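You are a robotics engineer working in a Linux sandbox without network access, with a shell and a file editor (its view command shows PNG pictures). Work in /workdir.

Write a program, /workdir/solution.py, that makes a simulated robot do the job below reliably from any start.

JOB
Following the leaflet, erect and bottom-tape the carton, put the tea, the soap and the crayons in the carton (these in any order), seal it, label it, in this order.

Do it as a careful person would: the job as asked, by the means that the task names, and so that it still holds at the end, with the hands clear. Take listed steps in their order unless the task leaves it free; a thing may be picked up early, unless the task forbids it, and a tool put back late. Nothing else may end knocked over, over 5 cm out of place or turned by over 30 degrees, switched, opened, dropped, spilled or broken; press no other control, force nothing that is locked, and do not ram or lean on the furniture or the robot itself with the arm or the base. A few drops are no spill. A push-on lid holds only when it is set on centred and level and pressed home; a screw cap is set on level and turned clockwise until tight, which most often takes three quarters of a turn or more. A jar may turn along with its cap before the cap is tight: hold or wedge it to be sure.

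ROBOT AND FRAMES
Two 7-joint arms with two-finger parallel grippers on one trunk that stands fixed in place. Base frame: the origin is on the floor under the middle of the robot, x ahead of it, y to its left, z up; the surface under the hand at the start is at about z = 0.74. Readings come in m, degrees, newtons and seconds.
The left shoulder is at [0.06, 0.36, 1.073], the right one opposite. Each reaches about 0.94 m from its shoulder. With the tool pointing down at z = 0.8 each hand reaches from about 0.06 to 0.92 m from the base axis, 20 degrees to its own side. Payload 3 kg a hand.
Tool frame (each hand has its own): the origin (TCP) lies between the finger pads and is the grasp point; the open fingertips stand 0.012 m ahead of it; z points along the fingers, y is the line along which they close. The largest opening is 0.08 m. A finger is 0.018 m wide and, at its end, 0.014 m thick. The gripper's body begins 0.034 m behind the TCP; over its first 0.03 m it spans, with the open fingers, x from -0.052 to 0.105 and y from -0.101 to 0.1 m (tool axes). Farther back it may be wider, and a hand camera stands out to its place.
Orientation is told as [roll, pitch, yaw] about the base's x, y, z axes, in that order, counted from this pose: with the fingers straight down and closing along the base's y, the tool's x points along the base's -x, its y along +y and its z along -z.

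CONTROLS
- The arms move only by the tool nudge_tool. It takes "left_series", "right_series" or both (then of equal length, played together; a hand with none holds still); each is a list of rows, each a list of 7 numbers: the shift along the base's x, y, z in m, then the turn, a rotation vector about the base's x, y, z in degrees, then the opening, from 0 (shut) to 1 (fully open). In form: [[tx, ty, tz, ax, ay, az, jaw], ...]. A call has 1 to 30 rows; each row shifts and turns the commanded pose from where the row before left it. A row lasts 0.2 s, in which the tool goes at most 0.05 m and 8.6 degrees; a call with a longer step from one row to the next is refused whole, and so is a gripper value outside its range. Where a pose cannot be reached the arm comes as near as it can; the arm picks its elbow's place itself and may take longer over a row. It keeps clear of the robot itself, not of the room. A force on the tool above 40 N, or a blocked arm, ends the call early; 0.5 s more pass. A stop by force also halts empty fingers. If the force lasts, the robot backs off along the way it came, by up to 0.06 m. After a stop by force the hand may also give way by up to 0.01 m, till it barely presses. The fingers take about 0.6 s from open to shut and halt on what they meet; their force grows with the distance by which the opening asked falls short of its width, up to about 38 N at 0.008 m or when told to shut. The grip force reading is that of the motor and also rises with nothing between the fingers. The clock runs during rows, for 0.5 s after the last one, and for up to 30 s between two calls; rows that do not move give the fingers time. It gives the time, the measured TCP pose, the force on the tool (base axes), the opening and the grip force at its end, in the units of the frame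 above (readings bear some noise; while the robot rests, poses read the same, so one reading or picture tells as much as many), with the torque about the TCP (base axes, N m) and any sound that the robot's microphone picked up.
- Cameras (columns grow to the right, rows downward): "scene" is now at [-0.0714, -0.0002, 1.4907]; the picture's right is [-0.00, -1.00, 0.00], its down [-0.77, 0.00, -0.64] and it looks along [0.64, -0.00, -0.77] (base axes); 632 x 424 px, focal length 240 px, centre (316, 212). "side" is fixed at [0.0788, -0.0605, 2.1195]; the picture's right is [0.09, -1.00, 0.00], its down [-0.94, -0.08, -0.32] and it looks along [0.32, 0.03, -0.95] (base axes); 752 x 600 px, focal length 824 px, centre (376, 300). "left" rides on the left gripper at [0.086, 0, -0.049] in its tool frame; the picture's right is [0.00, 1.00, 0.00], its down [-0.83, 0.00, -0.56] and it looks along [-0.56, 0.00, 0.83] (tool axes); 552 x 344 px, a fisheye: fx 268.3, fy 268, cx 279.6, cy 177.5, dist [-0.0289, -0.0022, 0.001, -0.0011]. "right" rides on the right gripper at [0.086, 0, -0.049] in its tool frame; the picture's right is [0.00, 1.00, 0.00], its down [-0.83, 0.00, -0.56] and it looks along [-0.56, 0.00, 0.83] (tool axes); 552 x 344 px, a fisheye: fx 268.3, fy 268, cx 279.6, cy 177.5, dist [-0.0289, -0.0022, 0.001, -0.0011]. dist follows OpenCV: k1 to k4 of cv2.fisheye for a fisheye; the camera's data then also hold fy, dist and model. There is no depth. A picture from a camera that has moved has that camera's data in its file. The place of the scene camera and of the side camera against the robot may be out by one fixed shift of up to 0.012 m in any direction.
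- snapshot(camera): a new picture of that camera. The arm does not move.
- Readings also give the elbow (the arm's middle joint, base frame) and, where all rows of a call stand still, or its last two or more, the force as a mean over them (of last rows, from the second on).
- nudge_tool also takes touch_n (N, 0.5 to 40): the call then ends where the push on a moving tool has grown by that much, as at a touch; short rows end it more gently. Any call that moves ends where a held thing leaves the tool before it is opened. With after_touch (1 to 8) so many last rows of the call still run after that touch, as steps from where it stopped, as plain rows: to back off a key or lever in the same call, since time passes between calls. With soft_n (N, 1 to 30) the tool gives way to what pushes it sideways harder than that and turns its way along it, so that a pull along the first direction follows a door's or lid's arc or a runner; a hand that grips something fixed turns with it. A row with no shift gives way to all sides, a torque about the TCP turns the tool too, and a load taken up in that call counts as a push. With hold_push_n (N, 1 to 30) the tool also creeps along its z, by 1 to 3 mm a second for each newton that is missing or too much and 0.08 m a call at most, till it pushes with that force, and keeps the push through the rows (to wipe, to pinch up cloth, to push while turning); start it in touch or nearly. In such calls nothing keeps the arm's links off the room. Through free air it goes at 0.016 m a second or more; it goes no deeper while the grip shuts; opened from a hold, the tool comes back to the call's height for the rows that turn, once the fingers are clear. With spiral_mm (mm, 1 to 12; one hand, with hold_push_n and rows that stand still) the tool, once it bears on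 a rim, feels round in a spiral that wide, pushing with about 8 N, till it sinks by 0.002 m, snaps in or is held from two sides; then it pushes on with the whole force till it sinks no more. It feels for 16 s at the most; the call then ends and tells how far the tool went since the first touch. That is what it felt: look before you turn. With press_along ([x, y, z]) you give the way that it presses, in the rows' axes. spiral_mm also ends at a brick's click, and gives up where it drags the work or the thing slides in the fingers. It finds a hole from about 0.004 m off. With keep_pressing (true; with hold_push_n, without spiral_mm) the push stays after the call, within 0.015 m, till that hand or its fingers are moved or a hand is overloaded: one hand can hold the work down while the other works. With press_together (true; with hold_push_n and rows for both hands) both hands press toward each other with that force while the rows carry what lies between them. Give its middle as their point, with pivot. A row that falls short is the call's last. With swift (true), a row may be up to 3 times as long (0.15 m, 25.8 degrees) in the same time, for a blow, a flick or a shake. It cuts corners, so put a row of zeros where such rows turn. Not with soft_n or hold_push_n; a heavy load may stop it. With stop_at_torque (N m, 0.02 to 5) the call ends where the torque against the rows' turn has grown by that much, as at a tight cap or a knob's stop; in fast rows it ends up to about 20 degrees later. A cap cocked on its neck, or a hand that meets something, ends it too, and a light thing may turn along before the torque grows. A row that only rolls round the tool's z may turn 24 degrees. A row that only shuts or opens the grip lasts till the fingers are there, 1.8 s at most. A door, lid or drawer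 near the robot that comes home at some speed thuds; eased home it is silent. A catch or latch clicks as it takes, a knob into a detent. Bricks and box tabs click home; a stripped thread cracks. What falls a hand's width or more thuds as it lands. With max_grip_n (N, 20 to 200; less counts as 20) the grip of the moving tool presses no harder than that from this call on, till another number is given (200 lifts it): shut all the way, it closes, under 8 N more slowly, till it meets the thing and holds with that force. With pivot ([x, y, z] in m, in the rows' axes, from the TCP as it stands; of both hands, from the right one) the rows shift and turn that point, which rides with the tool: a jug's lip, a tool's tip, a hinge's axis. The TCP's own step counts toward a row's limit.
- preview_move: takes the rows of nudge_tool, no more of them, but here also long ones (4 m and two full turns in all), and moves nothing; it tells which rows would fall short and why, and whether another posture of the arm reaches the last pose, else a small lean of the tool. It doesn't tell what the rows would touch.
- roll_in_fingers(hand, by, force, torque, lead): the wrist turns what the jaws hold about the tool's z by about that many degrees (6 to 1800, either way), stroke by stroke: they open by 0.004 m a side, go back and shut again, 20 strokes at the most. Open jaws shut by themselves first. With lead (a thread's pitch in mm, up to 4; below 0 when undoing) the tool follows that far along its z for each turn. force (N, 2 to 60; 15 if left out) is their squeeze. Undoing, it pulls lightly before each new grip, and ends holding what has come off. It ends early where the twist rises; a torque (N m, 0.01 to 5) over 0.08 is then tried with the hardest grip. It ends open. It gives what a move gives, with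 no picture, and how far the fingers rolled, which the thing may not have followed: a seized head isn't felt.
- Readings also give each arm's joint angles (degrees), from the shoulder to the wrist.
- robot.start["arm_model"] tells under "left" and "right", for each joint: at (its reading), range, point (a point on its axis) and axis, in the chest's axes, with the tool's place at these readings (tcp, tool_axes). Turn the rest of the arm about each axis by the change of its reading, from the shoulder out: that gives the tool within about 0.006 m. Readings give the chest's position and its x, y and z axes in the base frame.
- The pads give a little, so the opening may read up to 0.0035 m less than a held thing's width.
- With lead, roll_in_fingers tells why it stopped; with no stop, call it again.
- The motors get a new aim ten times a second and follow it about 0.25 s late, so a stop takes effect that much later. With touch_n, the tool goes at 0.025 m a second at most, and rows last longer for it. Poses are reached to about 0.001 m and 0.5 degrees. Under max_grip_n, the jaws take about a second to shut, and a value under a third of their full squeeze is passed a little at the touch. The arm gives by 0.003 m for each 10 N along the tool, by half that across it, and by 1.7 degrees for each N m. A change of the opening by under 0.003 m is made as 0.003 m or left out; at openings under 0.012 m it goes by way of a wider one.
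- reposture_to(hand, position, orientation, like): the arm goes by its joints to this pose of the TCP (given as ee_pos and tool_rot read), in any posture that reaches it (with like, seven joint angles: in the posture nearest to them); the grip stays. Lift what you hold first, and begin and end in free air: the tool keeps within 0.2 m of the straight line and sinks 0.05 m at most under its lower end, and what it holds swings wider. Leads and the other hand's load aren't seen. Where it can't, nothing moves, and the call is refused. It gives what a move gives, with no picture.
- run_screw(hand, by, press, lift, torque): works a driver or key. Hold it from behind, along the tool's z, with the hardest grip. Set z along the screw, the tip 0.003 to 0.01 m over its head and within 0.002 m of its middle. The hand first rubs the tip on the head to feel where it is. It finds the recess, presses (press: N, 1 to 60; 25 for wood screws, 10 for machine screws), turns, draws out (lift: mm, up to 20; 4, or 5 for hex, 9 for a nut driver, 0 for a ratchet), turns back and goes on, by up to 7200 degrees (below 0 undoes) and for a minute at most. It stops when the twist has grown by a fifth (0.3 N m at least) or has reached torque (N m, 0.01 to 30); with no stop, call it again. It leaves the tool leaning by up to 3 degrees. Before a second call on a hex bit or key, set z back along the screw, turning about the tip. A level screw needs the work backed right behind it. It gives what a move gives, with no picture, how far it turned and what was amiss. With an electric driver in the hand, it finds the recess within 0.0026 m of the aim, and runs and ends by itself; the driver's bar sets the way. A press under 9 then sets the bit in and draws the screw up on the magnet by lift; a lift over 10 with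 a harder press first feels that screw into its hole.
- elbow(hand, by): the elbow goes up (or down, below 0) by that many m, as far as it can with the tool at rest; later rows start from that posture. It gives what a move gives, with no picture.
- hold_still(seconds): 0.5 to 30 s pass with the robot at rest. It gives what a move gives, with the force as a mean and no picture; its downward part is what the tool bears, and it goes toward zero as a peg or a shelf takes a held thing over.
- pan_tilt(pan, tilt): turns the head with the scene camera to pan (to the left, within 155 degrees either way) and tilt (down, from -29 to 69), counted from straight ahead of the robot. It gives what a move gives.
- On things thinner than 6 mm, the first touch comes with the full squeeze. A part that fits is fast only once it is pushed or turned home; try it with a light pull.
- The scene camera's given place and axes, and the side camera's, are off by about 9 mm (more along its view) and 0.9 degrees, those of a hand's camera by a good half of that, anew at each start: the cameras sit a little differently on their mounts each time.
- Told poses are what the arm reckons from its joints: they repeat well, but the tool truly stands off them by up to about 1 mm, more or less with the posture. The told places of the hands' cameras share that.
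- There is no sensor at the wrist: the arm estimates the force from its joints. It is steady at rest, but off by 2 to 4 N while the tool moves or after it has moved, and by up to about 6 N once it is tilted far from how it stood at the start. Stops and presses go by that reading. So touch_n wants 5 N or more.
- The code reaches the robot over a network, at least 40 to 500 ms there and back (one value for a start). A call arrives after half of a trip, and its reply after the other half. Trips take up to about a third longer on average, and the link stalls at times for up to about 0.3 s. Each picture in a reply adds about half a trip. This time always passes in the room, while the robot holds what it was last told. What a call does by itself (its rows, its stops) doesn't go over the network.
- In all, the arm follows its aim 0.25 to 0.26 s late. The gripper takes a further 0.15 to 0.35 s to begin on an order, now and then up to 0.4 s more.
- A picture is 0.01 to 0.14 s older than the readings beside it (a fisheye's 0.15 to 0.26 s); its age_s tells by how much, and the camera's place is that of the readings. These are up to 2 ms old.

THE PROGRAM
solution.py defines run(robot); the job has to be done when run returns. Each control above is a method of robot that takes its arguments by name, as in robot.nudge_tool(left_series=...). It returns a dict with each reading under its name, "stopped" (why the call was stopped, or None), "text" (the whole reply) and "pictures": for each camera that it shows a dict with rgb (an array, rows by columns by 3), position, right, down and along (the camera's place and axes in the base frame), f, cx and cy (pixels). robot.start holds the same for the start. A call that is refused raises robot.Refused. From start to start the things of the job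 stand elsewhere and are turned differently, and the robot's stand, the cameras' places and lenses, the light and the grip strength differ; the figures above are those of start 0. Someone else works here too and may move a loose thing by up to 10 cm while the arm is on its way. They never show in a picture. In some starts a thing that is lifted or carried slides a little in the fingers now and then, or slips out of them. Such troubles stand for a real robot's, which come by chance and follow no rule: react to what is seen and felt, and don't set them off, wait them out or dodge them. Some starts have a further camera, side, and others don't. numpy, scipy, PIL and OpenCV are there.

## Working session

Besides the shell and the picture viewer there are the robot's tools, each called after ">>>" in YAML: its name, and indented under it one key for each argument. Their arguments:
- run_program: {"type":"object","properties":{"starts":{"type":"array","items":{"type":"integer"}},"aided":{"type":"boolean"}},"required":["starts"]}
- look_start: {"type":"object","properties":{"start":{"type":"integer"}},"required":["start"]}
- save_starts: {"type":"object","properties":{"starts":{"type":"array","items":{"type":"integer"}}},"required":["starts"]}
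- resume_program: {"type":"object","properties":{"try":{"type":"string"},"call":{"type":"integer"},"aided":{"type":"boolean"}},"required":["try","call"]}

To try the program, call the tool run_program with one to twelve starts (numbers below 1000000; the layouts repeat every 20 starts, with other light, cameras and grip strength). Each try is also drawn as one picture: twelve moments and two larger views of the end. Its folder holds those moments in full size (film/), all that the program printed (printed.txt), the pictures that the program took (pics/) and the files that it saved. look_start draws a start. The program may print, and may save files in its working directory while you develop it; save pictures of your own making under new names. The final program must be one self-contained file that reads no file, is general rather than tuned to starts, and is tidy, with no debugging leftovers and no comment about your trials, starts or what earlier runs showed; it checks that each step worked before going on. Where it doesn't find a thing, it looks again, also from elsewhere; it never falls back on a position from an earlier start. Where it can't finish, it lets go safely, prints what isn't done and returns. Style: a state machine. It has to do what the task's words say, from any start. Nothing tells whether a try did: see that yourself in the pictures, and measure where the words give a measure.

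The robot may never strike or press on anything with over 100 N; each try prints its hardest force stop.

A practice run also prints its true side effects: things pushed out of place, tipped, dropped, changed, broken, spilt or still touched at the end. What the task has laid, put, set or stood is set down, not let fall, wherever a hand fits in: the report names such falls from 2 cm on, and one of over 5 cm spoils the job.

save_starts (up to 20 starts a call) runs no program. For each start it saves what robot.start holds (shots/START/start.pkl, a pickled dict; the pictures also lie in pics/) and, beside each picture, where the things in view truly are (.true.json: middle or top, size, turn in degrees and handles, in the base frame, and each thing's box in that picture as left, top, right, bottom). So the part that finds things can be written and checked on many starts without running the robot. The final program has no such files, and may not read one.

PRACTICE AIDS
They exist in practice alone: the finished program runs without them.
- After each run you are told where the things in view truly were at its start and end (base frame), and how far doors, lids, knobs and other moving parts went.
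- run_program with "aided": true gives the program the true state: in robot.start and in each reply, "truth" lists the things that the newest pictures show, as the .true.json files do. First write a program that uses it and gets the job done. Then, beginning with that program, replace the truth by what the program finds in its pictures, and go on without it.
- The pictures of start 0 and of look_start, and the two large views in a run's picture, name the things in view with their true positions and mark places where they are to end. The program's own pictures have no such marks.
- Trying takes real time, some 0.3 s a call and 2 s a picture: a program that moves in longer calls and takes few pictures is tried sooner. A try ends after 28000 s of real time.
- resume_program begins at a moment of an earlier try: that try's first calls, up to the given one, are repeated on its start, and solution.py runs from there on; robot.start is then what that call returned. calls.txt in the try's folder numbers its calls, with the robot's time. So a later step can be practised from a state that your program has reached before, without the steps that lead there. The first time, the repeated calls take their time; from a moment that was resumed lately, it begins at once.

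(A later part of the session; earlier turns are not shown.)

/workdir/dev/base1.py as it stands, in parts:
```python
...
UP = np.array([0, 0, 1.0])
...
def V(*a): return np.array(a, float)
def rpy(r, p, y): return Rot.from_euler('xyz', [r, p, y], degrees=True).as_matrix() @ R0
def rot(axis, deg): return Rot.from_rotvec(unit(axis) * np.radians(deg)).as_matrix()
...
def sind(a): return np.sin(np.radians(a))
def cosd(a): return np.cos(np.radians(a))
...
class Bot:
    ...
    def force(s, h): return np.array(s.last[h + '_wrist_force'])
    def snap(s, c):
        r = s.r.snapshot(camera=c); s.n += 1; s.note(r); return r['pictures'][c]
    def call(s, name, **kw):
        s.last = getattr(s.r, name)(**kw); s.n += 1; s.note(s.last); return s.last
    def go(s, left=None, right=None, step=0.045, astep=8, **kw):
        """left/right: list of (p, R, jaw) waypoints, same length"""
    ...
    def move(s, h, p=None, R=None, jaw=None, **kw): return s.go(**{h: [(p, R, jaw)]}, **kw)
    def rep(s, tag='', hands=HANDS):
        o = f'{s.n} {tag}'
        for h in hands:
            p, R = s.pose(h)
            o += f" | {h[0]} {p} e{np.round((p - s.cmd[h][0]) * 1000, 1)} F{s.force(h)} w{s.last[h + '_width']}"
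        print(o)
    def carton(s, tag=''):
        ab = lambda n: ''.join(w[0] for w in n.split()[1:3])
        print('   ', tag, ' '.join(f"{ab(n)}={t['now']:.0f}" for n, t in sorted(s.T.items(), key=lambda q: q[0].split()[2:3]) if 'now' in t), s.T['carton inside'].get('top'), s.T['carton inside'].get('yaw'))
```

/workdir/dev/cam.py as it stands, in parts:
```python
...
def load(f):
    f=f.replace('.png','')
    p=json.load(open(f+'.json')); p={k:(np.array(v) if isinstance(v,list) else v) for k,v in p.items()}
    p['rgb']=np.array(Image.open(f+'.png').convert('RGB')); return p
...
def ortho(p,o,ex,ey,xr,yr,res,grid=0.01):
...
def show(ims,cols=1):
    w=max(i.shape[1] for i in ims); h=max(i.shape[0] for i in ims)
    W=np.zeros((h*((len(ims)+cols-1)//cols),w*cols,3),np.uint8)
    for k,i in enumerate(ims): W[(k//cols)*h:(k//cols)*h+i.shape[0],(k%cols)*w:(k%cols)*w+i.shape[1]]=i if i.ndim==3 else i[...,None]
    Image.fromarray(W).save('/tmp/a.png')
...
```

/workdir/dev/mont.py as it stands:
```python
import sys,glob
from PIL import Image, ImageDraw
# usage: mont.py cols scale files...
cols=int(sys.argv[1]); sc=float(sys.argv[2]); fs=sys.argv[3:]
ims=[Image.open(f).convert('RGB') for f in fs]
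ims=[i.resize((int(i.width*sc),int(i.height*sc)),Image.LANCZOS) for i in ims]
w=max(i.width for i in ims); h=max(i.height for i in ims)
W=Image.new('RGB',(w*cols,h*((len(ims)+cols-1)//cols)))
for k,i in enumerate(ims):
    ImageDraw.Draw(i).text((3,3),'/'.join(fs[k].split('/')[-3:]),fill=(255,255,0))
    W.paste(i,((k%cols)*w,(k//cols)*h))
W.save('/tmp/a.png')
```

>>> run_program:
  starts: [10]
  aided: true

```text
start 10: the program ran to its end; ended at 39 s after 41 calls; force stops 0; side effects: return box is still touched; return box right is still touched; return box left is still touched; picture: runs/003_start10/film.png
truly, at the start (base frame, m): tea middle [0.734, -0.096, 0.77], turned 19.0 degrees; carton inside top [0.594, 0.245, 0.813], turned -88.0 degrees; soap middle [0.515, -0.2, 0.757], turned -90.0 degrees; crayons middle [0.497, -0.355, 0.754], turned -38.0 degrees; return waybill middle [0.665, -0.24, 0.815], turned -90.0 degrees; carton left bottom flap middle [0.555, 0.274, 0.748], turned to 0.0 degrees (shut 90.0, open 0.0); carton front bottom flap middle [0.552, 0.244, 0.742], turned to 0.0 degrees (shut 90.0, open 0.0); carton left wall middle [0.637, 0.277, 0.748], turned to 2.0 degrees (shut 90.0, open 0.0); carton back bottom flap middle [0.557, 0.104, 0.751], turned to 0.0 degrees (shut 90.0, open 0.0); label feeder middle [0.691, -0.24, 0.777], turned -90.0 degrees; carton right bottom flap middle [0.562, 0.074, 0.744], turned to -0.0 degrees (shut 90.0, open 0.0); red tape gun middle [0.634, 0.454, 0.769], turned 10.0 degrees; carton back wall middle [0.644, 0.107, 0.751], turned to 178.0 degrees (shut 90.0, open 0.0); carton left top flap middle [0.72, 0.28, 0.748], turned to 0.0 degrees (shut 90.0, open 0.0); carton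 front top flap middle [0.725, 0.25, 0.742], turned to 0.0 degrees (shut 90.0, open 0.0); carton right wall middle [0.645, 0.077, 0.744], turned to 2.0 degrees (shut 90.0, open 0.0)
truly, at the end (base frame, m): tea middle [0.734, -0.096, 0.77], turned 19.0 degrees; carton inside top [0.594, 0.252, 0.822], turned -88.0 degrees; soap middle [0.515, -0.2, 0.757], turned -90.0 degrees; crayons middle [0.497, -0.355, 0.754], turned -38.0 degrees; return waybill middle [0.665, -0.24, 0.815], turned -90.0 degrees; carton left wall middle [0.638, 0.278, 0.754], turned to 2.0 degrees (shut 90.0, open 0.0); red tape gun middle [0.634, 0.454, 0.769], turned 10.0 degrees; carton back wall middle [0.644, 0.109, 0.77], turned to 178.0 degrees (shut 90.0, open 0.0); carton left bottom flap middle [0.555, 0.275, 0.754], turned to 0.0 degrees (shut 90.0, open 0.0); carton left top flap middle [0.72, 0.282, 0.754], turned to 0.0 degrees (shut 90.0, open 0.0); carton front bottom flap middle [0.553, 0.244, 0.75], turned to 0.0 degrees (shut 90.0, open 0.0); carton front top flap middle [0.725, 0.251, 0.75], turned to 0.0 degrees (shut 90.0, open 0.0); carton back bottom flap middle [0.558, 0.106, 0.77], turned to 0.0 degrees (shut 90.0, open 0.0); carton back top flap middle [0.731, 0.113, 0.77], turned to 0.0 degrees (shut 90.0, open 0.0); label feeder middle [0.691, -0.24, 0.777], turned -90.0 degrees; leaflet middle [0.969, 0.13, 0.873], turned -90.0 degrees
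truly, parts that move: carton left bottom flap turns from 90 (shut) to 0 (open) degrees: 0 at the start, 0 to 0 on the way, 0 at the end; carton front bottom flap turns from 90 (shut) to 0 (open) degrees: 0 at the start, 0 to 0 on the way, 0 at the end; carton left wall turns from 90 (shut) to 0 (open) degrees: 2 at the start, 2 to 2 on the way, 2 at the end; carton back bottom flap turns from 90 (shut) to 0 (open) degrees: 0 at the start, 0 to 0 on the way, 0 at the end; carton right bottom flap turns from 90 (shut) to 0 (open) degrees: -0 at the start, -0 to -0 on the way, -0 at the end; carton back wall turns from 90 (shut) to 0 (open) degrees: 178 at the start, 178 to 178 on the way, 178 at the end; carton left top flap turns from 90 (shut) to 0 (open) degrees: 0 at the start, 0 to 0 on the way, 0 at the end; carton front top flap turns from 90 (shut) to 0 (open) degrees: 0 at the start, 0 to 0 on the way, 0 at the end
-5.3 -1.4] F[-0.3 -7.1  2.6] w0.0
     lb=0 fb=0 bb=0 rb=-0 lt=0 ft=0 bt=0 lw=2 bw=178 rw=2 [0.594, 0.244, 0.814] -88.0
30  | l [0.6349 0.356  0.7532] e[-0.5  5.1 -0.8] F[-0.6  8.7  1.1] w0.0 | r [ 0.6477 -0.0016  0.7545] e[ 0.2 -5.2 -2.5] F[-0.6 -8.2  0.6] w0.0
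     lb=0 fb=0 bb=0 rb=-0 lt=0 ft=0 bt=0 lw=2 bw=178 rw=2 [0.594, 0.245, 0.814] -88.0
31  | l [0.6348 0.3562 0.7533] e[-0.6  5.3 -0.7] F[-1.   9.4  0.9] w0.0 | r [ 0.6475 -0.0014  0.7574] e[ 0.  -5.5 -2.6] F[-0.5 -8.6  0.6] w0.0
     lb=0 fb=0 bb=0 rb=-0 lt=0 ft=0 bt=0 lw=2 bw=178 rw=2 [0.594, 0.246, 0.815] -88.0
32  | l [0.6349 0.3563 0.7532] e[-0.5  5.4 -0.8] F[-0.8  9.5  1. ] w0.0 | r [ 0.6477 -0.0012  0.7606] e[ 0.2 -5.8 -2.4] F[ 0.6 -8.6  0.3] w0.0
     lb=0 fb=0 bb=0 rb=-0 lt=0 ft=0 bt=0 lw=2 bw=178 rw=2 [0.594, 0.247, 0.816] -88.0
33  | l [0.6348 0.3563 0.7532] e[-0.6  5.4 -0.8] F[-0.9  9.7  1. ] w0.0 | r [ 0.6474 -0.001   0.7634] e[-0.  -6.1 -2.6] F[ 0.8 -8.7 -0.1] w0.0
     lb=0 fb=0 bb=0 rb=-0 lt=0 ft=0 bt=0 lw=2 bw=178 rw=2 [0.594, 0.247, 0.816] -88.0
34  | l [0.6347 0.3567 0.7534] e[-0.7  5.8 -0.6] F[-0.5 10.7  0.6] w0.0 | r [ 0.6482 -0.0007  0.7661] e[ 0.8 -6.3 -2.9] F[ 0.3 -9.8  0.8] w0.0
     lb=0 fb=0 bb=0 rb=-0 lt=0 ft=0 bt=0 lw=2 bw=178 rw=2 [0.594, 0.248, 0.817] -88.0
35  | l [0.6348 0.3569 0.7534] e[-0.6  6.  -0.6] F[-0.6 10.8  0.6] w0.0 | r [ 0.6475 -0.0002  0.7695] e[ 0.1 -6.3 -2.5] F[  0.7 -10.6   0.8] w0.0
     lb=0 fb=0 bb=0 rb=-0 lt=0 ft=0 bt=0 lw=2 bw=178 rw=2 [0.594, 0.249, 0.818] -88.0
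36  | l [0.6347 0.357  0.7534] e[-0.7  6.1 -0.6] F[-0.7 11.   0.6] w0.0 | r [ 0.6475 -0.      0.7724] e[ 0.1 -6.6 -2.6] F[  0.6 -11.4   0.4] w0.0
     lb=0 fb=0 bb=0 rb=-0 lt=0 ft=0 bt=0 lw=2 bw=178 rw=2 [0.594, 0.25, 0.819] -88.0
37  | l [0.6347 0.3571 0.7534] e[-0.7  6.2 -0.6] F[-0.5 11.4  0.8] w0.0 | r [0.6476 0.0004 0.7755] e[ 0.2 -6.7 -2.5] F[ -0.3 -11.3  -0.2] w0.0
     lb=0 fb=0 bb=0 rb=-0 lt=0 ft=0 bt=0 lw=2 bw=178 rw=2 [0.594, 0.251, 0.82] -88.0
38  | l [0.6347 0.3572 0.7534] e[-0.7  6.3 -0.6] F[-0.2 11.5  0.6] w0.0 | r [0.6478 0.0009 0.7787] e[ 0.4 -6.7 -2.3] F[ -0.6 -11.    0.7] w0.0
     lb=0 fb=0 bb=0 rb=-0 lt=0 ft=0 bt=0 lw=2 bw=178 rw=2 [0.594, 0.251, 0.821] -88.0
39  | l [0.635  0.3573 0.7533] e[-0.4  6.4 -0.7] F[-0.7 11.5  0.7] w0.0 | r [0.6482 0.0013 0.7817] e[ 0.9 -6.8 -2.3] F[ -1.4 -11.2   0.7] w0.0
     lb=0 fb=0 bb=0 rb=-0 lt=0 ft=0 bt=0 lw=2 bw=178 rw=2 [0.594, 0.252, 0.822] -88.0
     lb=0 fb=0 bb=0 rb=-0 lt=0 ft=0 bt=0 lw=2 bw=178 rw=2 [0.594, 0.252, 0.822] -88.0
```

```bash
cd /workdir; grep -v lb= runs/003_start10/printed.txt | head -32;  python3 dev/mont.py 3 1.0 runs/003_start10/pics/0[0-9][1-9]*t.png runs/003_start10/pics/0[1-9][0-9]*side.png
```

```text
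3  | l [0.5308 0.1473 0.957 ] e[ 0.8 -0.9  0.1] F[ 2.  -0.1 -0.1] w0.0799 | r [ 0.5488 -0.0303  0.8501] e[-1.2 -0.3  0.1] F[-0.6  0.6  1.6] w0.0
5  | l [0.5309 0.1474 0.9567] e[ 0.9 -0.8 -0.2] F[ 0.5 -0.2 -0.2] w0.0799 | r [ 0.5493 -0.0308  0.8494] e[-0.7 -0.8 -0.6] F[-0.4  1.9  0.9] w0.0
7  | l [0.5309 0.1474 0.9567] e[ 0.9 -0.8 -0.2] F[ 0.6 -0.5 -0.2] w0.0799 | r [ 0.5492 -0.0305  0.8496] e[-0.8 -0.5 -0.4] F[-0.3  2.3  0.7] w0.0799
11  | l [0.6352 0.3665 0.8425] e[ 0.4 -0.4  0.5] F[ 0.1 -0.2  0.5] w0.0 | r [ 0.6473 -0.0136  0.8399] e[-0.8 -0.8 -2.1] F[-0.3 -0.6  1.8] w0.0
12  | l [0.636  0.3663 0.7682] e[ 1.2 -0.6  1.2] F[ 0.6 -1.3  0.3] w0.0 | r [ 0.6473 -0.014   0.7661] e[-0.8 -1.2 -0.9] F[-0.1  0.2 -1.3] w0.0
  # 15 ["stopped in row 8 (left hand): the force on the tool changed by as much as was asked; the commanded pose now lies on the row's line, as far along as the tool got"]
  STOP 15 stopped in row 8 (left hand): the force on the tool changed by as much as was asked; the commanded pose now lies on the row's line, as far along as the tool got
15 touch | l [0.6354 0.3656 0.7526] e[0. 0. 0.] F[ 0.4 -0.2  0.8] w0.0 | r [ 0.647  -0.0142  0.7657] e[-1.1 -1.4 -1.3] F[-0.1  0.1 -1.7] w0.0
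16 still | l [0.6354 0.3656 0.7525] e[ 0.   0.  -0.1] F[ 0.4 -0.4  1. ] w0.0 | r [ 0.6471 -0.0141  0.7657] e[-1.  -1.3 -1.3] F[-0.2  0.1 -1.8] w0.0
17 down | l [0.6354 0.3656 0.7525] e[0.  0.  2.9] F[-2.6  0.   7.8] w0.0 | r [ 0.6469 -0.0142  0.7658] e[-1.2 -1.4 -1.2] F[-0.1  0.1 -1.8] w0.0
18 still | l [0.6354 0.3656 0.7525] e[0.  0.  2.9] F[-2.6  0.   7.6] w0.0 | r [ 0.6469 -0.0142  0.7658] e[-1.2 -1.4 -1.2] F[-0.1  0.1 -1.7] w0.0
19 still | l [0.6354 0.3656 0.7525] e[0.  0.  2.9] F[-2.6 -0.1  7.5] w0.0 | r [ 0.6469 -0.0142  0.7658] e[-1.2 -1.4 -1.2] F[-0.1  0.1 -1.8] w0.0
20  | l [0.6344 0.3676 0.753 ] e[-0.4  0.7 -1. ] F[ 0.2 -0.5 -0.7] w0.0 | r [ 0.6476 -0.0144  0.7531] e[-0.5 -1.6 -0.9] F[-1.1  1.   0. ] w0.0
21 0.013 | l [0.6347 0.3606 0.7535] e[-0.4  0.7 -0.5] F[ 0.1 -0.3  0.4] w0.0 | r [ 0.6471 -0.0069  0.7533] e[-0.7 -1.1 -0.7] F[-0.3 -0.4  0.7] w0.0
22 0.011 | l [0.6349 0.3582 0.7533] e[-0.2  0.3 -0.7] F[0.7 0.1 0. ] w0.0 | r [ 0.647  -0.0053  0.7528] e[-0.8 -1.5 -1.2] F[0.7 0.3 1.4] w0.0
23 0.01 | l [0.635  0.3574 0.7534] e[-0.2  0.5 -0.6] F[ 1.5 -0.6  0.6] w0.0 | r [ 0.6472 -0.004   0.753 ] e[-0.5 -1.2 -1. ] F[0.3 0.4 1.8] w0.0
24 0.009 | l [0.6351 0.3564 0.7535] e[-0.1  0.5 -0.5] F[ 0.3 -0.1  0.1] w0.0 | r [ 0.6469 -0.003   0.7528] e[-0.8 -1.2 -1.2] F[0.  0.4 1.9] w0.0
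25 0.008 | l [0.6349 0.3555 0.7532] e[-0.3  0.6 -0.8] F[0.4 0.5 0.5] w0.0 | r [ 0.647  -0.0023  0.7529] e[-0.7 -1.5 -1.1] F[-0.1 -0.2  1.8] w0.0
26 0.007 | l [0.6349 0.3555 0.7532] e[-0.4  1.6 -0.8] F[0.2 2.3 0.4] w0.0 | r [ 0.647  -0.0022  0.7528] e[-0.6 -2.4 -1.2] F[-0.3 -2.1  2. ] w0.0
27 0.006 | l [0.6348 0.3554 0.7533] e[-0.5  2.5 -0.7] F[0.1 4.2 0.5] w0.0 | r [ 0.6474 -0.0023  0.7528] e[-0.2 -3.4 -1.2] F[-0.4 -4.   2.2] w0.0
28 0.005 | l [0.6349 0.3553 0.7534] e[-0.4  3.4 -0.6] F[0.2 6.3 0.6] w0.0 | r [ 0.6473 -0.0023  0.7527] e[-0.3 -4.4 -1.3] F[ 0.2 -5.7  2.2] w0.0
29 0.004 | l [0.6353 0.3556 0.754 ] e[-0.1  4.7  0. ] F[-0.1  8.4  1.1] w0.0 | r [ 0.6481 -0.0022  0.7526] e[ 0.6 -5.3 -1.4] F[-0.3 -7.1  2.6] w0.0
30  | l [0.6349 0.356  0.7532] e[-0.5  5.1 -0.8] F[-0.6  8.7  1.1] w0.0 | r [ 0.6477 -0.0016  0.7545] e[ 0.2 -5.2 -2.5] F[-0.6 -8.2  0.6] w0.0
31  | l [0.6348 0.3562 0.7533] e[-0.6  5.3 -0.7] F[-1.   9.4  0.9] w0.0 | r [ 0.6475 -0.0014  0.7574] e[ 0.  -5.5 -2.6] F[-0.5 -8.6  0.6] w0.0
32  | l [0.6349 0.3563 0.7532] e[-0.5  5.4 -0.8] F[-0.8  9.5  1. ] w0.0 | r [ 0.6477 -0.0012  0.7606] e[ 0.2 -5.8 -2.4] F[ 0.6 -8.6  0.3] w0.0
33  | l [0.6348 0.3563 0.7532] e[-0.6  5.4 -0.8] F[-0.9  9.7  1. ] w0.0 | r [ 0.6474 -0.001   0.7634] e[-0.  -6.1 -2.6] F[ 0.8 -8.7 -0.1] w0.0
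34  | l [0.6347 0.3567 0.7534] e[-0.7  5.8 -0.6] F[-0.5 10.7  0.6] w0.0 | r [ 0.6482 -0.0007  0.7661] e[ 0.8 -6.3 -2.9] F[ 0.3 -9.8  0.8] w0.0
35  | l [0.6348 0.3569 0.7534] e[-0.6  6.  -0.6] F[-0.6 10.8  0.6] w0.0 | r [ 0.6475 -0.0002  0.7695] e[ 0.1 -6.3 -2.5] F[  0.7 -10.6   0.8] w0.0
36  | l [0.6347 0.357  0.7534] e[-0.7  6.1 -0.6] F[-0.7 11.   0.6] w0.0 | r [ 0.6475 -0.      0.7724] e[ 0.1 -6.6 -2.6] F[  0.6 -11.4   0.4] w0.0
37  | l [0.6347 0.3571 0.7534] e[-0.7  6.2 -0.6] F[-0.5 11.4  0.8] w0.0 | r [0.6476 0.0004 0.7755] e[ 0.2 -6.7 -2.5] F[ -0.3 -11.3  -0.2] w0.0
38  | l [0.6347 0.3572 0.7534] e[-0.7  6.3 -0.6] F[-0.2 11.5  0.6] w0.0 | r [0.6478 0.0009 0.7787] e[ 0.4 -6.7 -2.3] F[ -0.6 -11.    0.7] w0.0
39  | l [0.635  0.3573 0.7533] e[-0.4  6.4 -0.7] F[-0.7 11.5  0.7] w0.0 | r [0.6482 0.0013 0.7817] e[ 0.9 -6.8 -2.3] F[ -1.4 -11.2   0.7] w0.0
```

View /tmp/a.png

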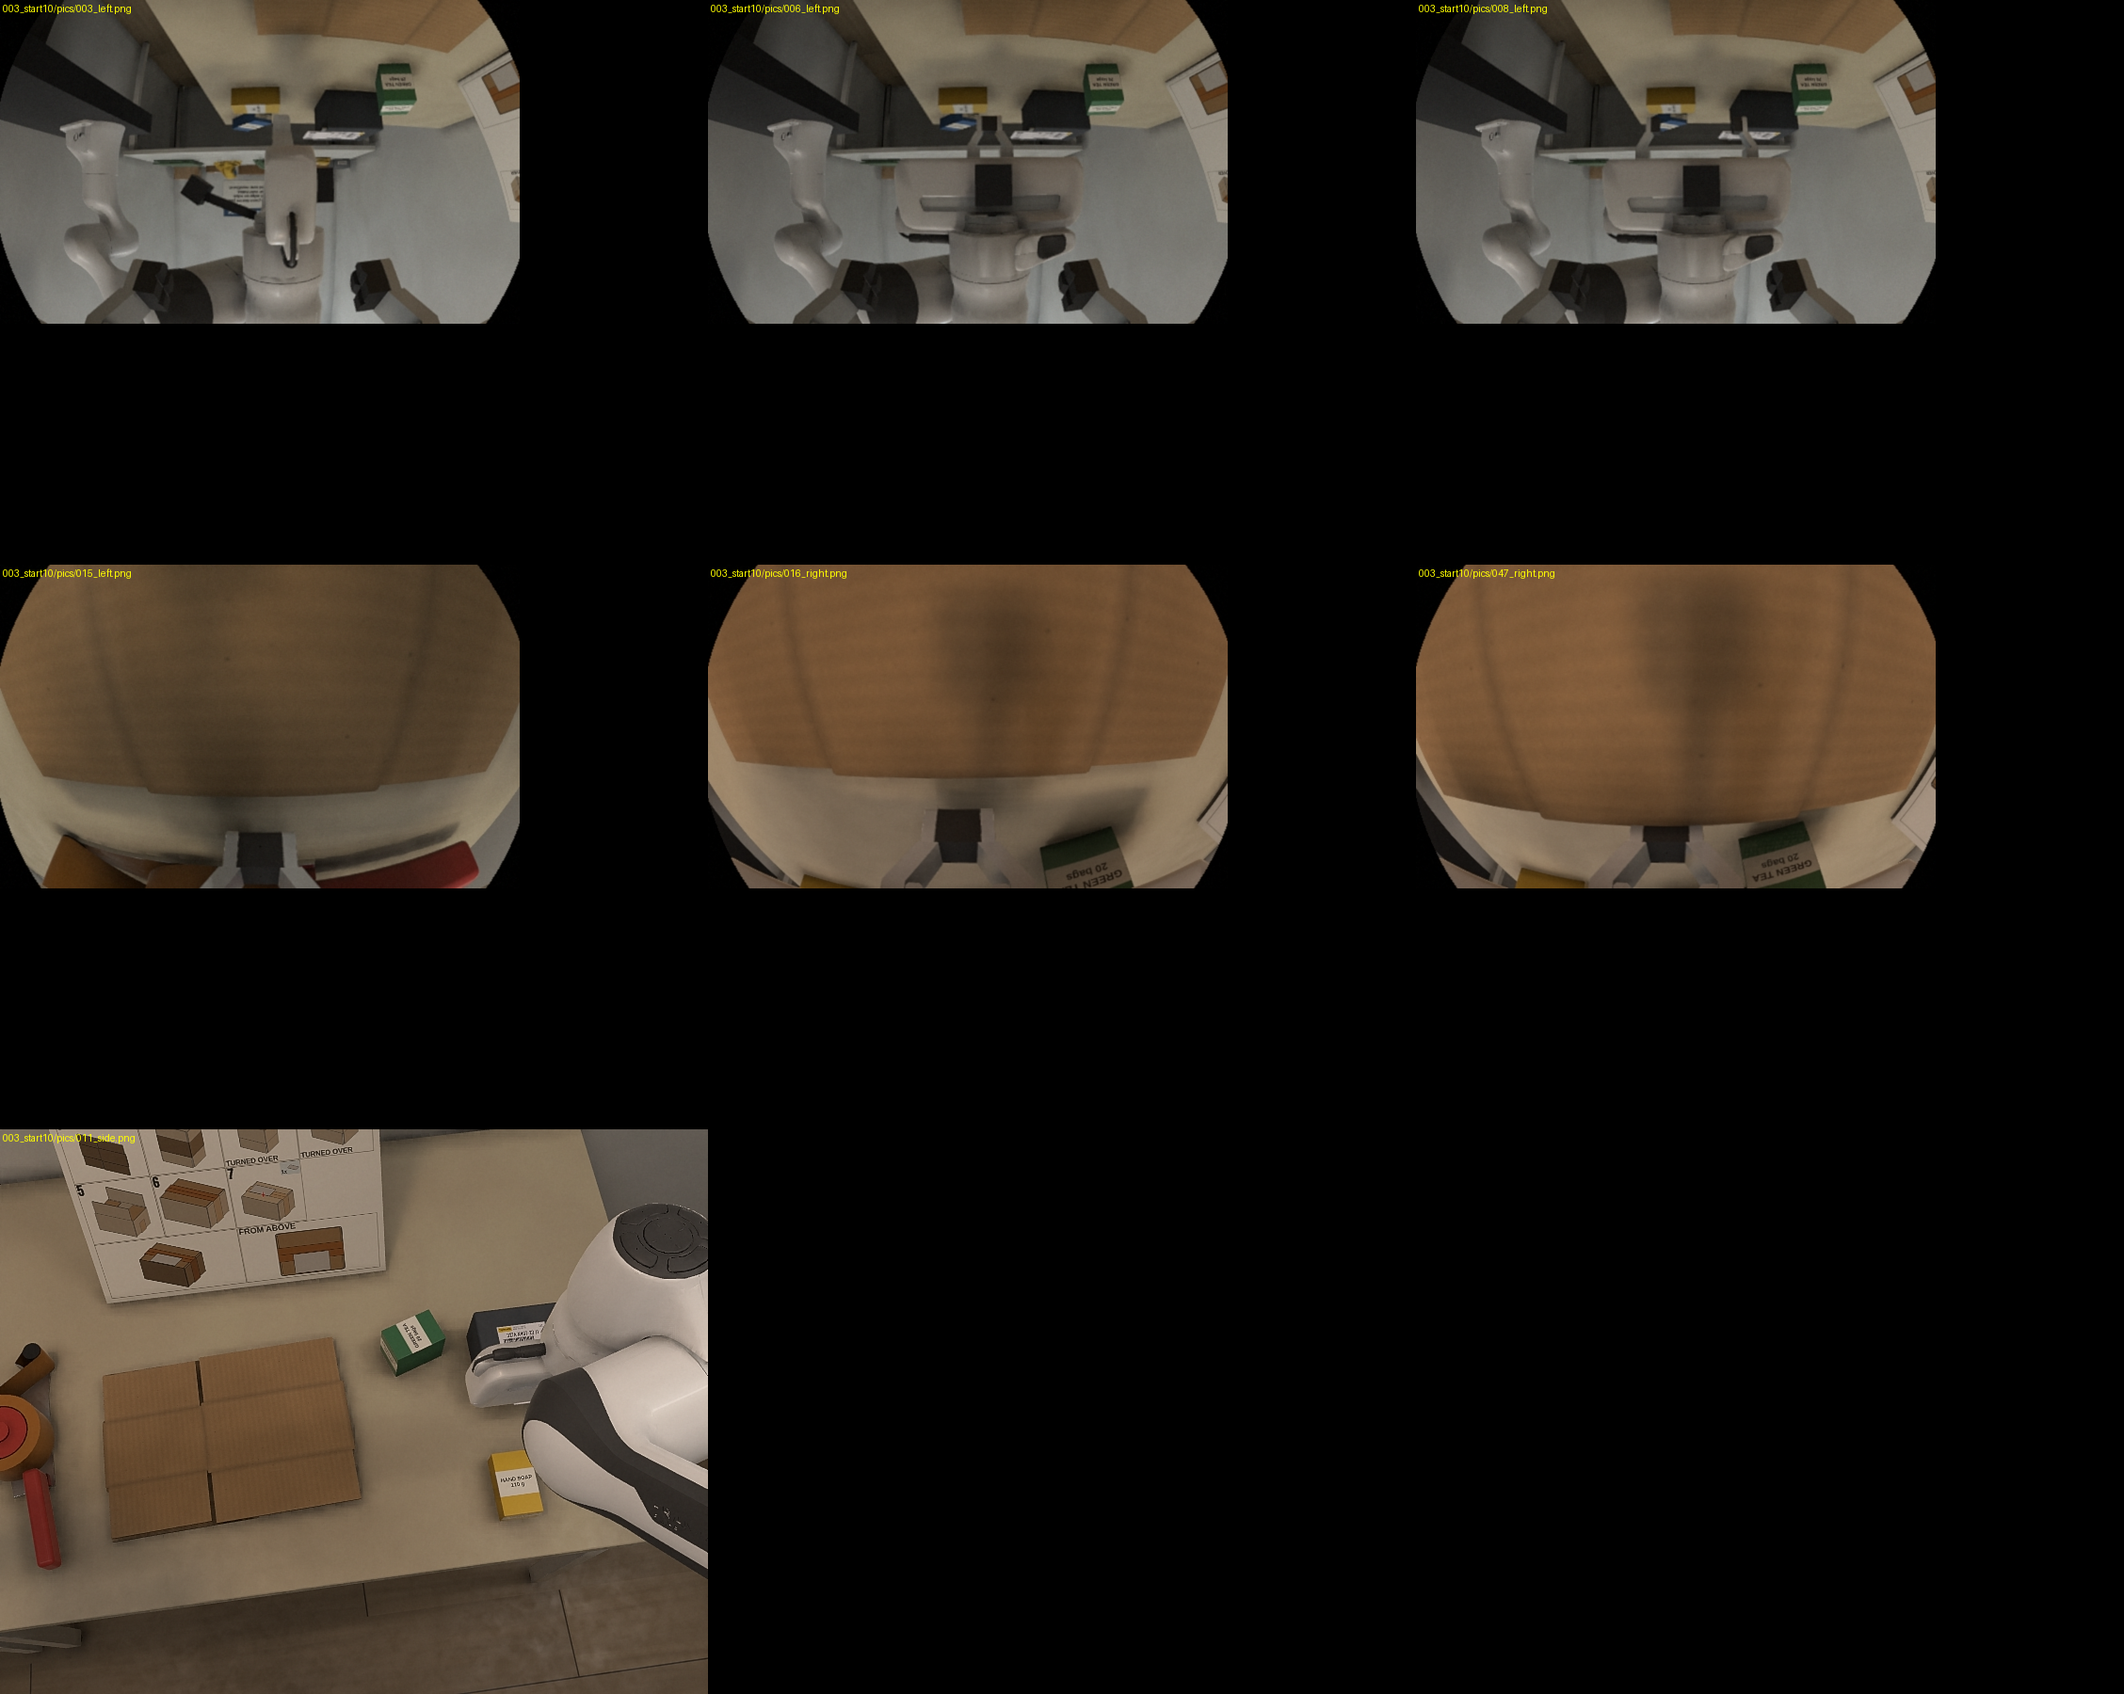

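```bash
cd /workdir/dev; python3 -c "
from cam import *
d='../runs/003_start10/pics/'
o=[0.549,-0.0305,0.85]
i1=ortho(load(d+'003_left'),o,[-1,0,0],[0,0,1],(-0.12,0.13),(-0.03,0.16),0.0004)
i2=ortho(load(d+'006_left'),o,[-1,0,0],[0,0,1],(-0.12,0.13),(-0.03,0.16),0.0004)
i3=ortho(load(d+'008_left'),o,[-1,0,0],[0,0,1],(-0.12,0.13),(-0.03,0.16),0.0004)
show([i1,i2,i3],3)
"
cat > e3.py <<'EOF'
def run(robot):
    b = Bot(robot)
    b.snap('side')
    ex = V(cosd(-88), sind(-88), 0)
    for k in range(30):
        ok = b.go(left=[(b.cmd['left'][0] + ex * 0.001,)], right=[(b.cmd['right'][0] - ex * 0.001,)]); b.rep(); b.carton()
        if abs(b.force('right')[1]) > 36 or not ok or b.T['carton left wall']['now'] > 10: break
    b.snap('scene')
    print('\n' * 40)
EOF
cat base1.py e3.py > ../solution.py
```

```text
(no output)
```

View /tmp/a.png

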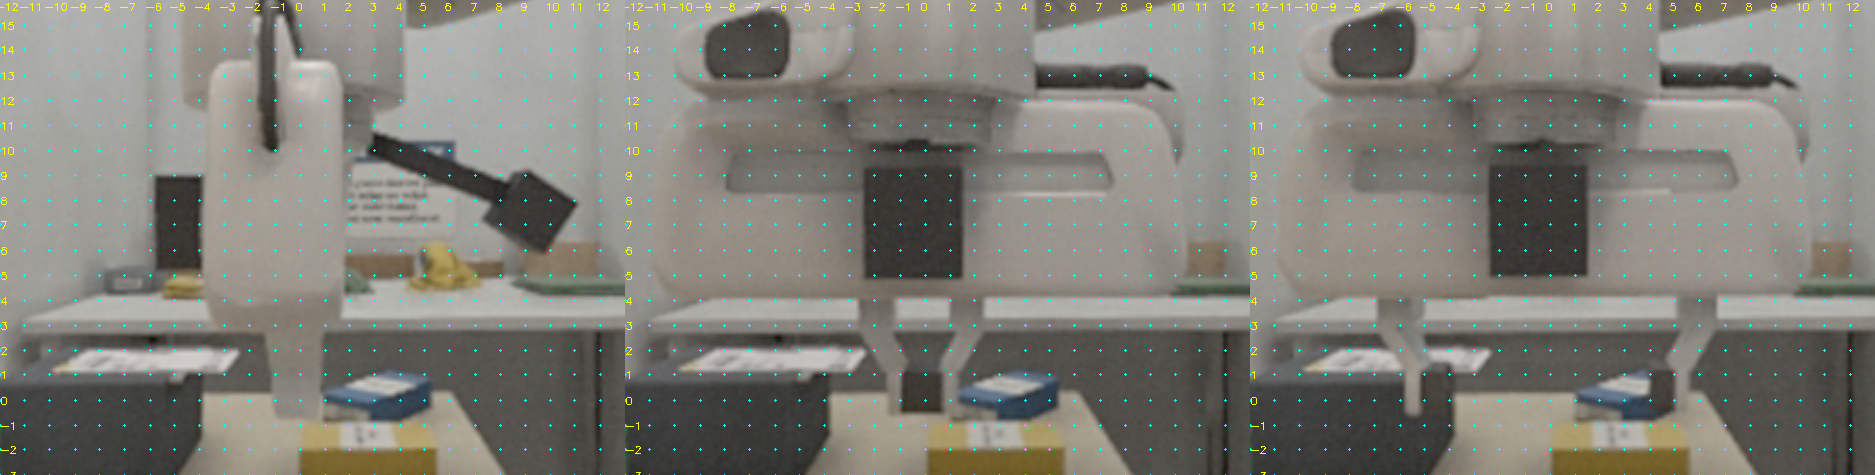

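>>> resume_program:
  try: "003_start10"
  call: 39
  aided: true

```text
start 10: the program ran to its end; ended at 50 s after 16 calls; force stops 0; side effects: return box right is still touched; return box back is still touched; return box left is still touched; picture: runs/004_start10/film.png
truly, at the start (base frame, m): tea middle [0.734, -0.096, 0.77], turned 19.0 degrees; carton inside top [0.594, 0.245, 0.813], turned -88.0 degrees; soap middle [0.515, -0.2, 0.757], turned -90.0 degrees; crayons middle [0.497, -0.355, 0.754], turned -38.0 degrees; return waybill middle [0.665, -0.24, 0.815], turned -90.0 degrees; carton left bottom flap middle [0.555, 0.274, 0.748], turned to 0.0 degrees (shut 90.0, open 0.0); carton front bottom flap middle [0.552, 0.244, 0.742], turned to 0.0 degrees (shut 90.0, open 0.0); carton left wall middle [0.637, 0.277, 0.748], turned to 2.0 degrees (shut 90.0, open 0.0); carton back bottom flap middle [0.557, 0.104, 0.751], turned to 0.0 degrees (shut 90.0, open 0.0); label feeder middle [0.691, -0.24, 0.777], turned -90.0 degrees; carton right bottom flap middle [0.562, 0.074, 0.744], turned to -0.0 degrees (shut 90.0, open 0.0); red tape gun middle [0.634, 0.454, 0.769], turned 10.0 degrees; carton back wall middle [0.644, 0.107, 0.751], turned to 178.0 degrees (shut 90.0, open 0.0); carton left top flap middle [0.72, 0.28, 0.748], turned to 0.0 degrees (shut 90.0, open 0.0); carton front top flap middle [0.725, 0.25, 0.742], turned to 0.0 degrees (shut 90.0, open 0.0); carton right wall middle [0.645, 0.077, 0.744], turned to 2.0 degrees (shut 90.0, open 0.0)
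truly, at the end (base frame, m): tea middle [0.734, -0.096, 0.77], turned 19.0 degrees; carton inside top [0.595, 0.251, 0.821], turned -87.0 degrees; soap middle [0.515, -0.2, 0.757], turned -90.0 degrees; crayons middle [0.497, -0.355, 0.754], turned -38.0 degrees; return waybill middle [0.665, -0.24, 0.815], turned -90.0 degrees; carton left wall middle [0.638, 0.278, 0.754], turned to 2.0 degrees (shut 90.0, open 0.0); carton back wall middle [0.647, 0.109, 0.77], turned to 178.0 degrees (shut 90.0, open 0.0); red tape gun middle [0.634, 0.454, 0.769], turned 10.0 degrees; carton left bottom flap middle [0.556, 0.274, 0.754], turned to 0.0 degrees (shut 90.0, open 0.0); carton left top flap middle [0.721, 0.282, 0.754], turned to 0.0 degrees (shut 90.0, open 0.0); carton front bottom flap middle [0.554, 0.243, 0.75], turned to 0.0 degrees (shut 90.0, open 0.0); carton front top flap middle [0.726, 0.252, 0.75], turned to 0.0 degrees (shut 90.0, open 0.0); carton back bottom flap middle [0.561, 0.105, 0.77], turned to 0.0 degrees (shut 90.0, open 0.0); carton back top flap middle [0.733, 0.114, 0.77], turned to 0.0 degrees (shut 90.0, open 0.0); label feeder middle [0.691, -0.24, 0.777], turned -90.0 degrees; leaflet middle [0.969, 0.13, 0.873], turned -90.0 degrees
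truly, parts that move: carton left bottom flap turns from 90 (shut) to 0 (open) degrees: 0 at the start, 0 to 0 on the way, 0 at the end; carton front bottom flap turns from 90 (shut) to 0 (open) degrees: 0 at the start, 0 to 0 on the way, 0 at the end; carton left wall turns from 90 (shut) to 0 (open) degrees: 2 at the start, 2 to 2 on the way, 2 at the end; carton back bottom flap turns from 90 (shut) to 0 (open) degrees: 0 at the start, 0 to 0 on the way, 0 at the end; carton right bottom flap turns from 90 (shut) to 0 (open) degrees: -0 at the start, -0 to -0 on the way, -0 at the end; carton back wall turns from 90 (shut) to 0 (open) degrees: 178 at the start, 178 to 178 on the way, 178 at the end; carton left top flap turns from 90 (shut) to 0 (open) degrees: 0 at the start, 0 to 0 on the way, 0 at the end; carton front top flap turns from 90 (shut) to 0 (open) degrees: 0 at the start, 0 to 0 on the way, 0 at the end
0.0 | r [0.649  0.0012 0.7816] e[ 0.8 -4.  -0.1] F[ -1.2 -18.8   1.8] w0.0
     lb=0 rb=-0 fb=0 bb=0 lt=0 ft=0 bt=0 lw=2 rw=2 bw=178 [0.594, 0.252, 0.822] -88.0
6  | l [0.6348 0.3572 0.7533] e[-0.1  4.8  0. ] F[-1.2 21.5  1.7] w0.0 | r [0.6492 0.0012 0.7812] e[ 1.1 -5.  -0.5] F[ -1.2 -20.5   2.5] w0.0
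     lb=0 rb=-0 fb=0 bb=0 lt=0 ft=0 bt=0 lw=2 rw=2 bw=178 [0.594, 0.252, 0.821] -88.0
7  | l [0.6348 0.3571 0.7533] e[-0.1  5.7  0. ] F[-1.2 23.5  1.7] w0.0 | r [0.6498 0.0016 0.7819] e[ 1.7 -5.6  0.2] F[ -1.2 -22.5   2.5] w0.0
     lb=0 rb=-0 fb=0 bb=0 lt=0 ft=0 bt=0 lw=2 rw=2 bw=178 [0.595, 0.252, 0.822] -87.0
8  | l [0.6348 0.3571 0.7533] e[-0.1  6.7  0. ] F[-1.4 25.4  1.5] w0.0 | r [0.6498 0.0015 0.7815] e[ 1.7 -6.7 -0.2] F[ -0.7 -24.7   2.8] w0.0
     lb=0 rb=-0 fb=0 bb=0 lt=0 ft=0 bt=0 lw=2 rw=2 bw=178 [0.595, 0.252, 0.822] -87.0
9  | l [0.6348 0.357  0.7533] e[-0.2  7.6  0. ] F[-1.4 27.6  1.7] w0.0 | r [0.6503 0.0013 0.781 ] e[ 2.3 -7.9 -0.7] F[ -0.6 -26.6   3.2] w0.0
     lb=0 rb=-0 fb=0 bb=0 lt=0 ft=0 bt=0 lw=2 rw=2 bw=178 [0.595, 0.252, 0.821] -87.0
10  | l [0.6344 0.3569 0.7533] e[-0.6  8.5  0. ] F[-0.3 29.4  1.4] w0.0 | r [0.6507 0.0012 0.781 ] e[ 2.7 -9.  -0.7] F[ -0.8 -29.    3.9] w0.0
     lb=0 rb=-0 fb=0 bb=0 lt=0 ft=0 bt=0 lw=2 rw=2 bw=178 [0.595, 0.251, 0.821] -87.0
11  | l [0.6344 0.357  0.7533] e[-0.6  9.6  0. ] F[-2.2 31.1  1.9] w0.0 | r [0.6515 0.0016 0.7813] e[ 3.5 -9.6 -0.4] F[ -0.8 -30.2   3.8] w0.0
     lb=0 rb=-0 fb=0 bb=0 lt=0 ft=0 bt=0 lw=2 rw=2 bw=178 [0.595, 0.251, 0.822] -87.0
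12  | l [0.6344 0.3569 0.7533] e[-0.7 10.5  0. ] F[-1.8 33.6  1.1] w0.0 | r [0.6516 0.0015 0.781 ] e[  3.7 -10.7  -0.7] F[ -0.9 -32.2   4.4] w0.0
     lb=0 rb=-0 fb=0 bb=0 lt=0 ft=0 bt=0 lw=2 rw=2 bw=178 [0.595, 0.251, 0.821] -87.0
13  | l [0.6344 0.3565 0.7532] e[-0.7 11.1 -0.1] F[-2.  33.8  1.6] w0.0 | r [0.6516 0.0014 0.7806] e[  3.7 -11.8  -1.1] F[ -0.8 -34.3   4.9] w0.0
     lb=0 rb=-0 fb=0 bb=0 lt=0 ft=0 bt=0 lw=2 rw=2 bw=178 [0.595, 0.251, 0.821] -87.0
14  | l [0.6344 0.3565 0.7533] e[-0.8 12.1  0. ] F[-2.2 35.8  1.7] w0.0 | r [0.652  0.0014 0.7806] e[  4.2 -12.8  -1.1] F[ -0.8 -35.8   4.9] w0.0
     lb=0 rb=-0 fb=0 bb=0 lt=0 ft=0 bt=0 lw=2 rw=2 bw=178 [0.595, 0.251, 0.821] -87.0
15  | l [0.6344 0.3564 0.7533] e[-0.8 13.   0. ] F[-2.1 37.9  1.9] w0.0 | r [0.6518 0.0014 0.7805] e[  4.  -13.8  -1.2] F[ -0.2 -37.8   5. ] w0.0
     lb=0 rb=-0 fb=0 bb=0 lt=0 ft=0 bt=0 lw=2 rw=2 bw=178 [0.595, 0.251, 0.821] -87.0
```

```bash
cd /workdir/dev; cat >> base1.py <<'EOF'
import builtins, traceback
LOG = []
def print(*a): LOG.append(' '.join(str(x) for x in a))
def run(robot):
    try: main(Bot(robot))
    except Exception: print(traceback.format_exc())
    open('log.txt', 'w').write('\n'.join(LOG) + '\n')
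EOF
cat > e4.py <<'EOF'
def main(b):
    c = V(0.639, 0.247, 0.74); ex = V(cosd(-88), sind(-88), 0); ey = np.cross(UP, ex)
    C = lambda x, y, z: c + x * ex + y * ey + z * UP
    b.go(left=[([0.5, 0.5, 1.05], rpy(0, 0, 0), 0)], right=[([0.55, -0.2, 1.0], rpy(0, 0, 0), 0)])
    b.snap('side'); b.snap('scene')
    RR = rpy(0, 0, 92)
    RL = rot(ex, 30) @ rpy(0, 0, 2)
    tip = lambda R: R @ V(-0.009, 0, 0.012)   # leading corner
    b.go(left=[(C(0.0, -0.14, 0.06), rpy(0, 0, 2))], right=[(C(0.19, 0.0, 0.06), RR)])
    b.move('right', C(0.19, 0.0, 0.01), touch_n=6, step=0.004); b.rep(); b.carton()
    b.move('right', b.cmd['right'][0] - UP * 0.007); b.rep(); b.carton()
    b.move('left', C(0.0, -0.14, 0.0175)); b.rep()
    for y in (-0.128, -0.127, -0.126, -0.125, -0.124, -0.123):
        b.move('left', C(0.0, y, 0.0175)); b.rep(y, ['left'])
    b.snap('left')
    for a in range(5, 41, 5):
        b.move('left', C(0.0, -0.055 - 0.068 * cosd(a), 0.0175 + 0.068 * sind(a))); b.rep(a, ['left']); b.carton()
    b.snap('left')
    b.move('left', b.cmd['left'][0] - ey * 0.04); b.carton('rel')
    b.call('hold_still', seconds=3); b.carton('rel')
    b.snap('left')
EOF
cat base1.py e4.py > ../solution.py
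```

```text
(no output)
```

>>> run_program:
  starts: [10]
  aided: true

```text
start 10: the program ran to its end; ended at 26 s after 26 calls; force stops 0; side effects: return box back is still touched; picture: runs/005_start10/film.png
truly, at the start (base frame, m): tea middle [0.734, -0.096, 0.77], turned 19.0 degrees; carton inside top [0.594, 0.245, 0.813], turned -88.0 degrees; soap middle [0.515, -0.2, 0.757], turned -90.0 degrees; crayons middle [0.497, -0.355, 0.754], turned -38.0 degrees; return waybill middle [0.665, -0.24, 0.815], turned -90.0 degrees; carton left bottom flap middle [0.555, 0.274, 0.748], turned to 0.0 degrees (shut 90.0, open 0.0); carton front bottom flap middle [0.552, 0.244, 0.742], turned to 0.0 degrees (shut 90.0, open 0.0); carton left wall middle [0.637, 0.277, 0.748], turned to 2.0 degrees (shut 90.0, open 0.0); carton back bottom flap middle [0.557, 0.104, 0.751], turned to 0.0 degrees (shut 90.0, open 0.0); label feeder middle [0.691, -0.24, 0.777], turned -90.0 degrees; carton right bottom flap middle [0.562, 0.074, 0.744], turned to -0.0 degrees (shut 90.0, open 0.0); red tape gun middle [0.634, 0.454, 0.769], turned 10.0 degrees; carton back wall middle [0.644, 0.107, 0.751], turned to 178.0 degrees (shut 90.0, open 0.0); carton left top flap middle [0.72, 0.28, 0.748], turned to 0.0 degrees (shut 90.0, open 0.0); carton front top flap middle [0.725, 0.25, 0.742], turned to 0.0 degrees (shut 90.0, open 0.0); carton right wall middle [0.645, 0.077, 0.744], turned to 2.0 degrees (shut 90.0, open 0.0)
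truly, at the end (base frame, m): carton middle [0.644, 0.249, 0.745], turned -89.0 degrees; tea middle [0.734, -0.096, 0.77], turned 19.0 degrees; carton inside top [0.6, 0.245, 0.817], turned -89.0 degrees; soap middle [0.515, -0.2, 0.757], turned -90.0 degrees; crayons middle [0.497, -0.355, 0.754], turned -38.0 degrees; return waybill middle [0.665, -0.24, 0.815], turned -90.0 degrees; carton right wall middle [0.648, 0.079, 0.742], turned to 2.0 degrees (shut 90.0, open 0.0); carton back wall middle [0.647, 0.109, 0.749], turned to 178.0 degrees (shut 90.0, open 0.0); carton right top flap middle [0.73, 0.08, 0.742], turned to 0.0 degrees (shut 90.0, open 0.0); carton front bottom flap middle [0.558, 0.247, 0.746], turned to 1.2 degrees (shut 90.0, open 0.0); carton right bottom flap middle [0.565, 0.077, 0.742], turned to 0.0 degrees (shut 90.0, open 0.0); carton left bottom flap middle [0.561, 0.277, 0.753], turned to -1.3 degrees (shut 90.0, open 0.0); carton back top flap middle [0.733, 0.11, 0.749], turned to 0.0 degrees (shut 90.0, open 0.0); carton back bottom flap middle [0.561, 0.107, 0.749], turned to 0.0 degrees (shut 90.0, open 0.0); carton left wall middle [0.644, 0.279, 0.753], turned to 2.0 degrees (shut 90.0, open 0.0); carton front top flap middle [0.731, 0.25, 0.745], turned to -0.0 degrees (shut 90.0, open 0.0)
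truly, parts that move: carton left bottom flap turns from 90 (shut) to 0 (open) degrees: 0 at the start, -1.3 to 0 on the way, -1.3 at the end; carton front bottom flap turns from 90 (shut) to 0 (open) degrees: 0 at the start, 0 to 1.2 on the way, 1.2 at the end; carton left wall turns from 90 (shut) to 0 (open) degrees: 2 at the start, 2 to 2 on the way, 2 at the end; carton back bottom flap turns from 90 (shut) to 0 (open) degrees: 0 at the start, 0 to 0 on the way, 0 at the end; carton right bottom flap turns from 90 (shut) to 0 (open) degrees: -0 at the start, -0 to -0 on the way, 0 at the end; carton back wall turns from 90 (shut) to 0 (open) degrees: 178 at the start, 178 to 178 on the way, 178 at the end; carton left top flap turns from 90 (shut) to 0 (open) degrees: 0 at the start, 0 to 0 on the way, 0 at the end; carton front top flap turns from 90 (shut) to 0 (open) degrees: 0 at the start, 0 to 0 on the way, -0 at the end
```

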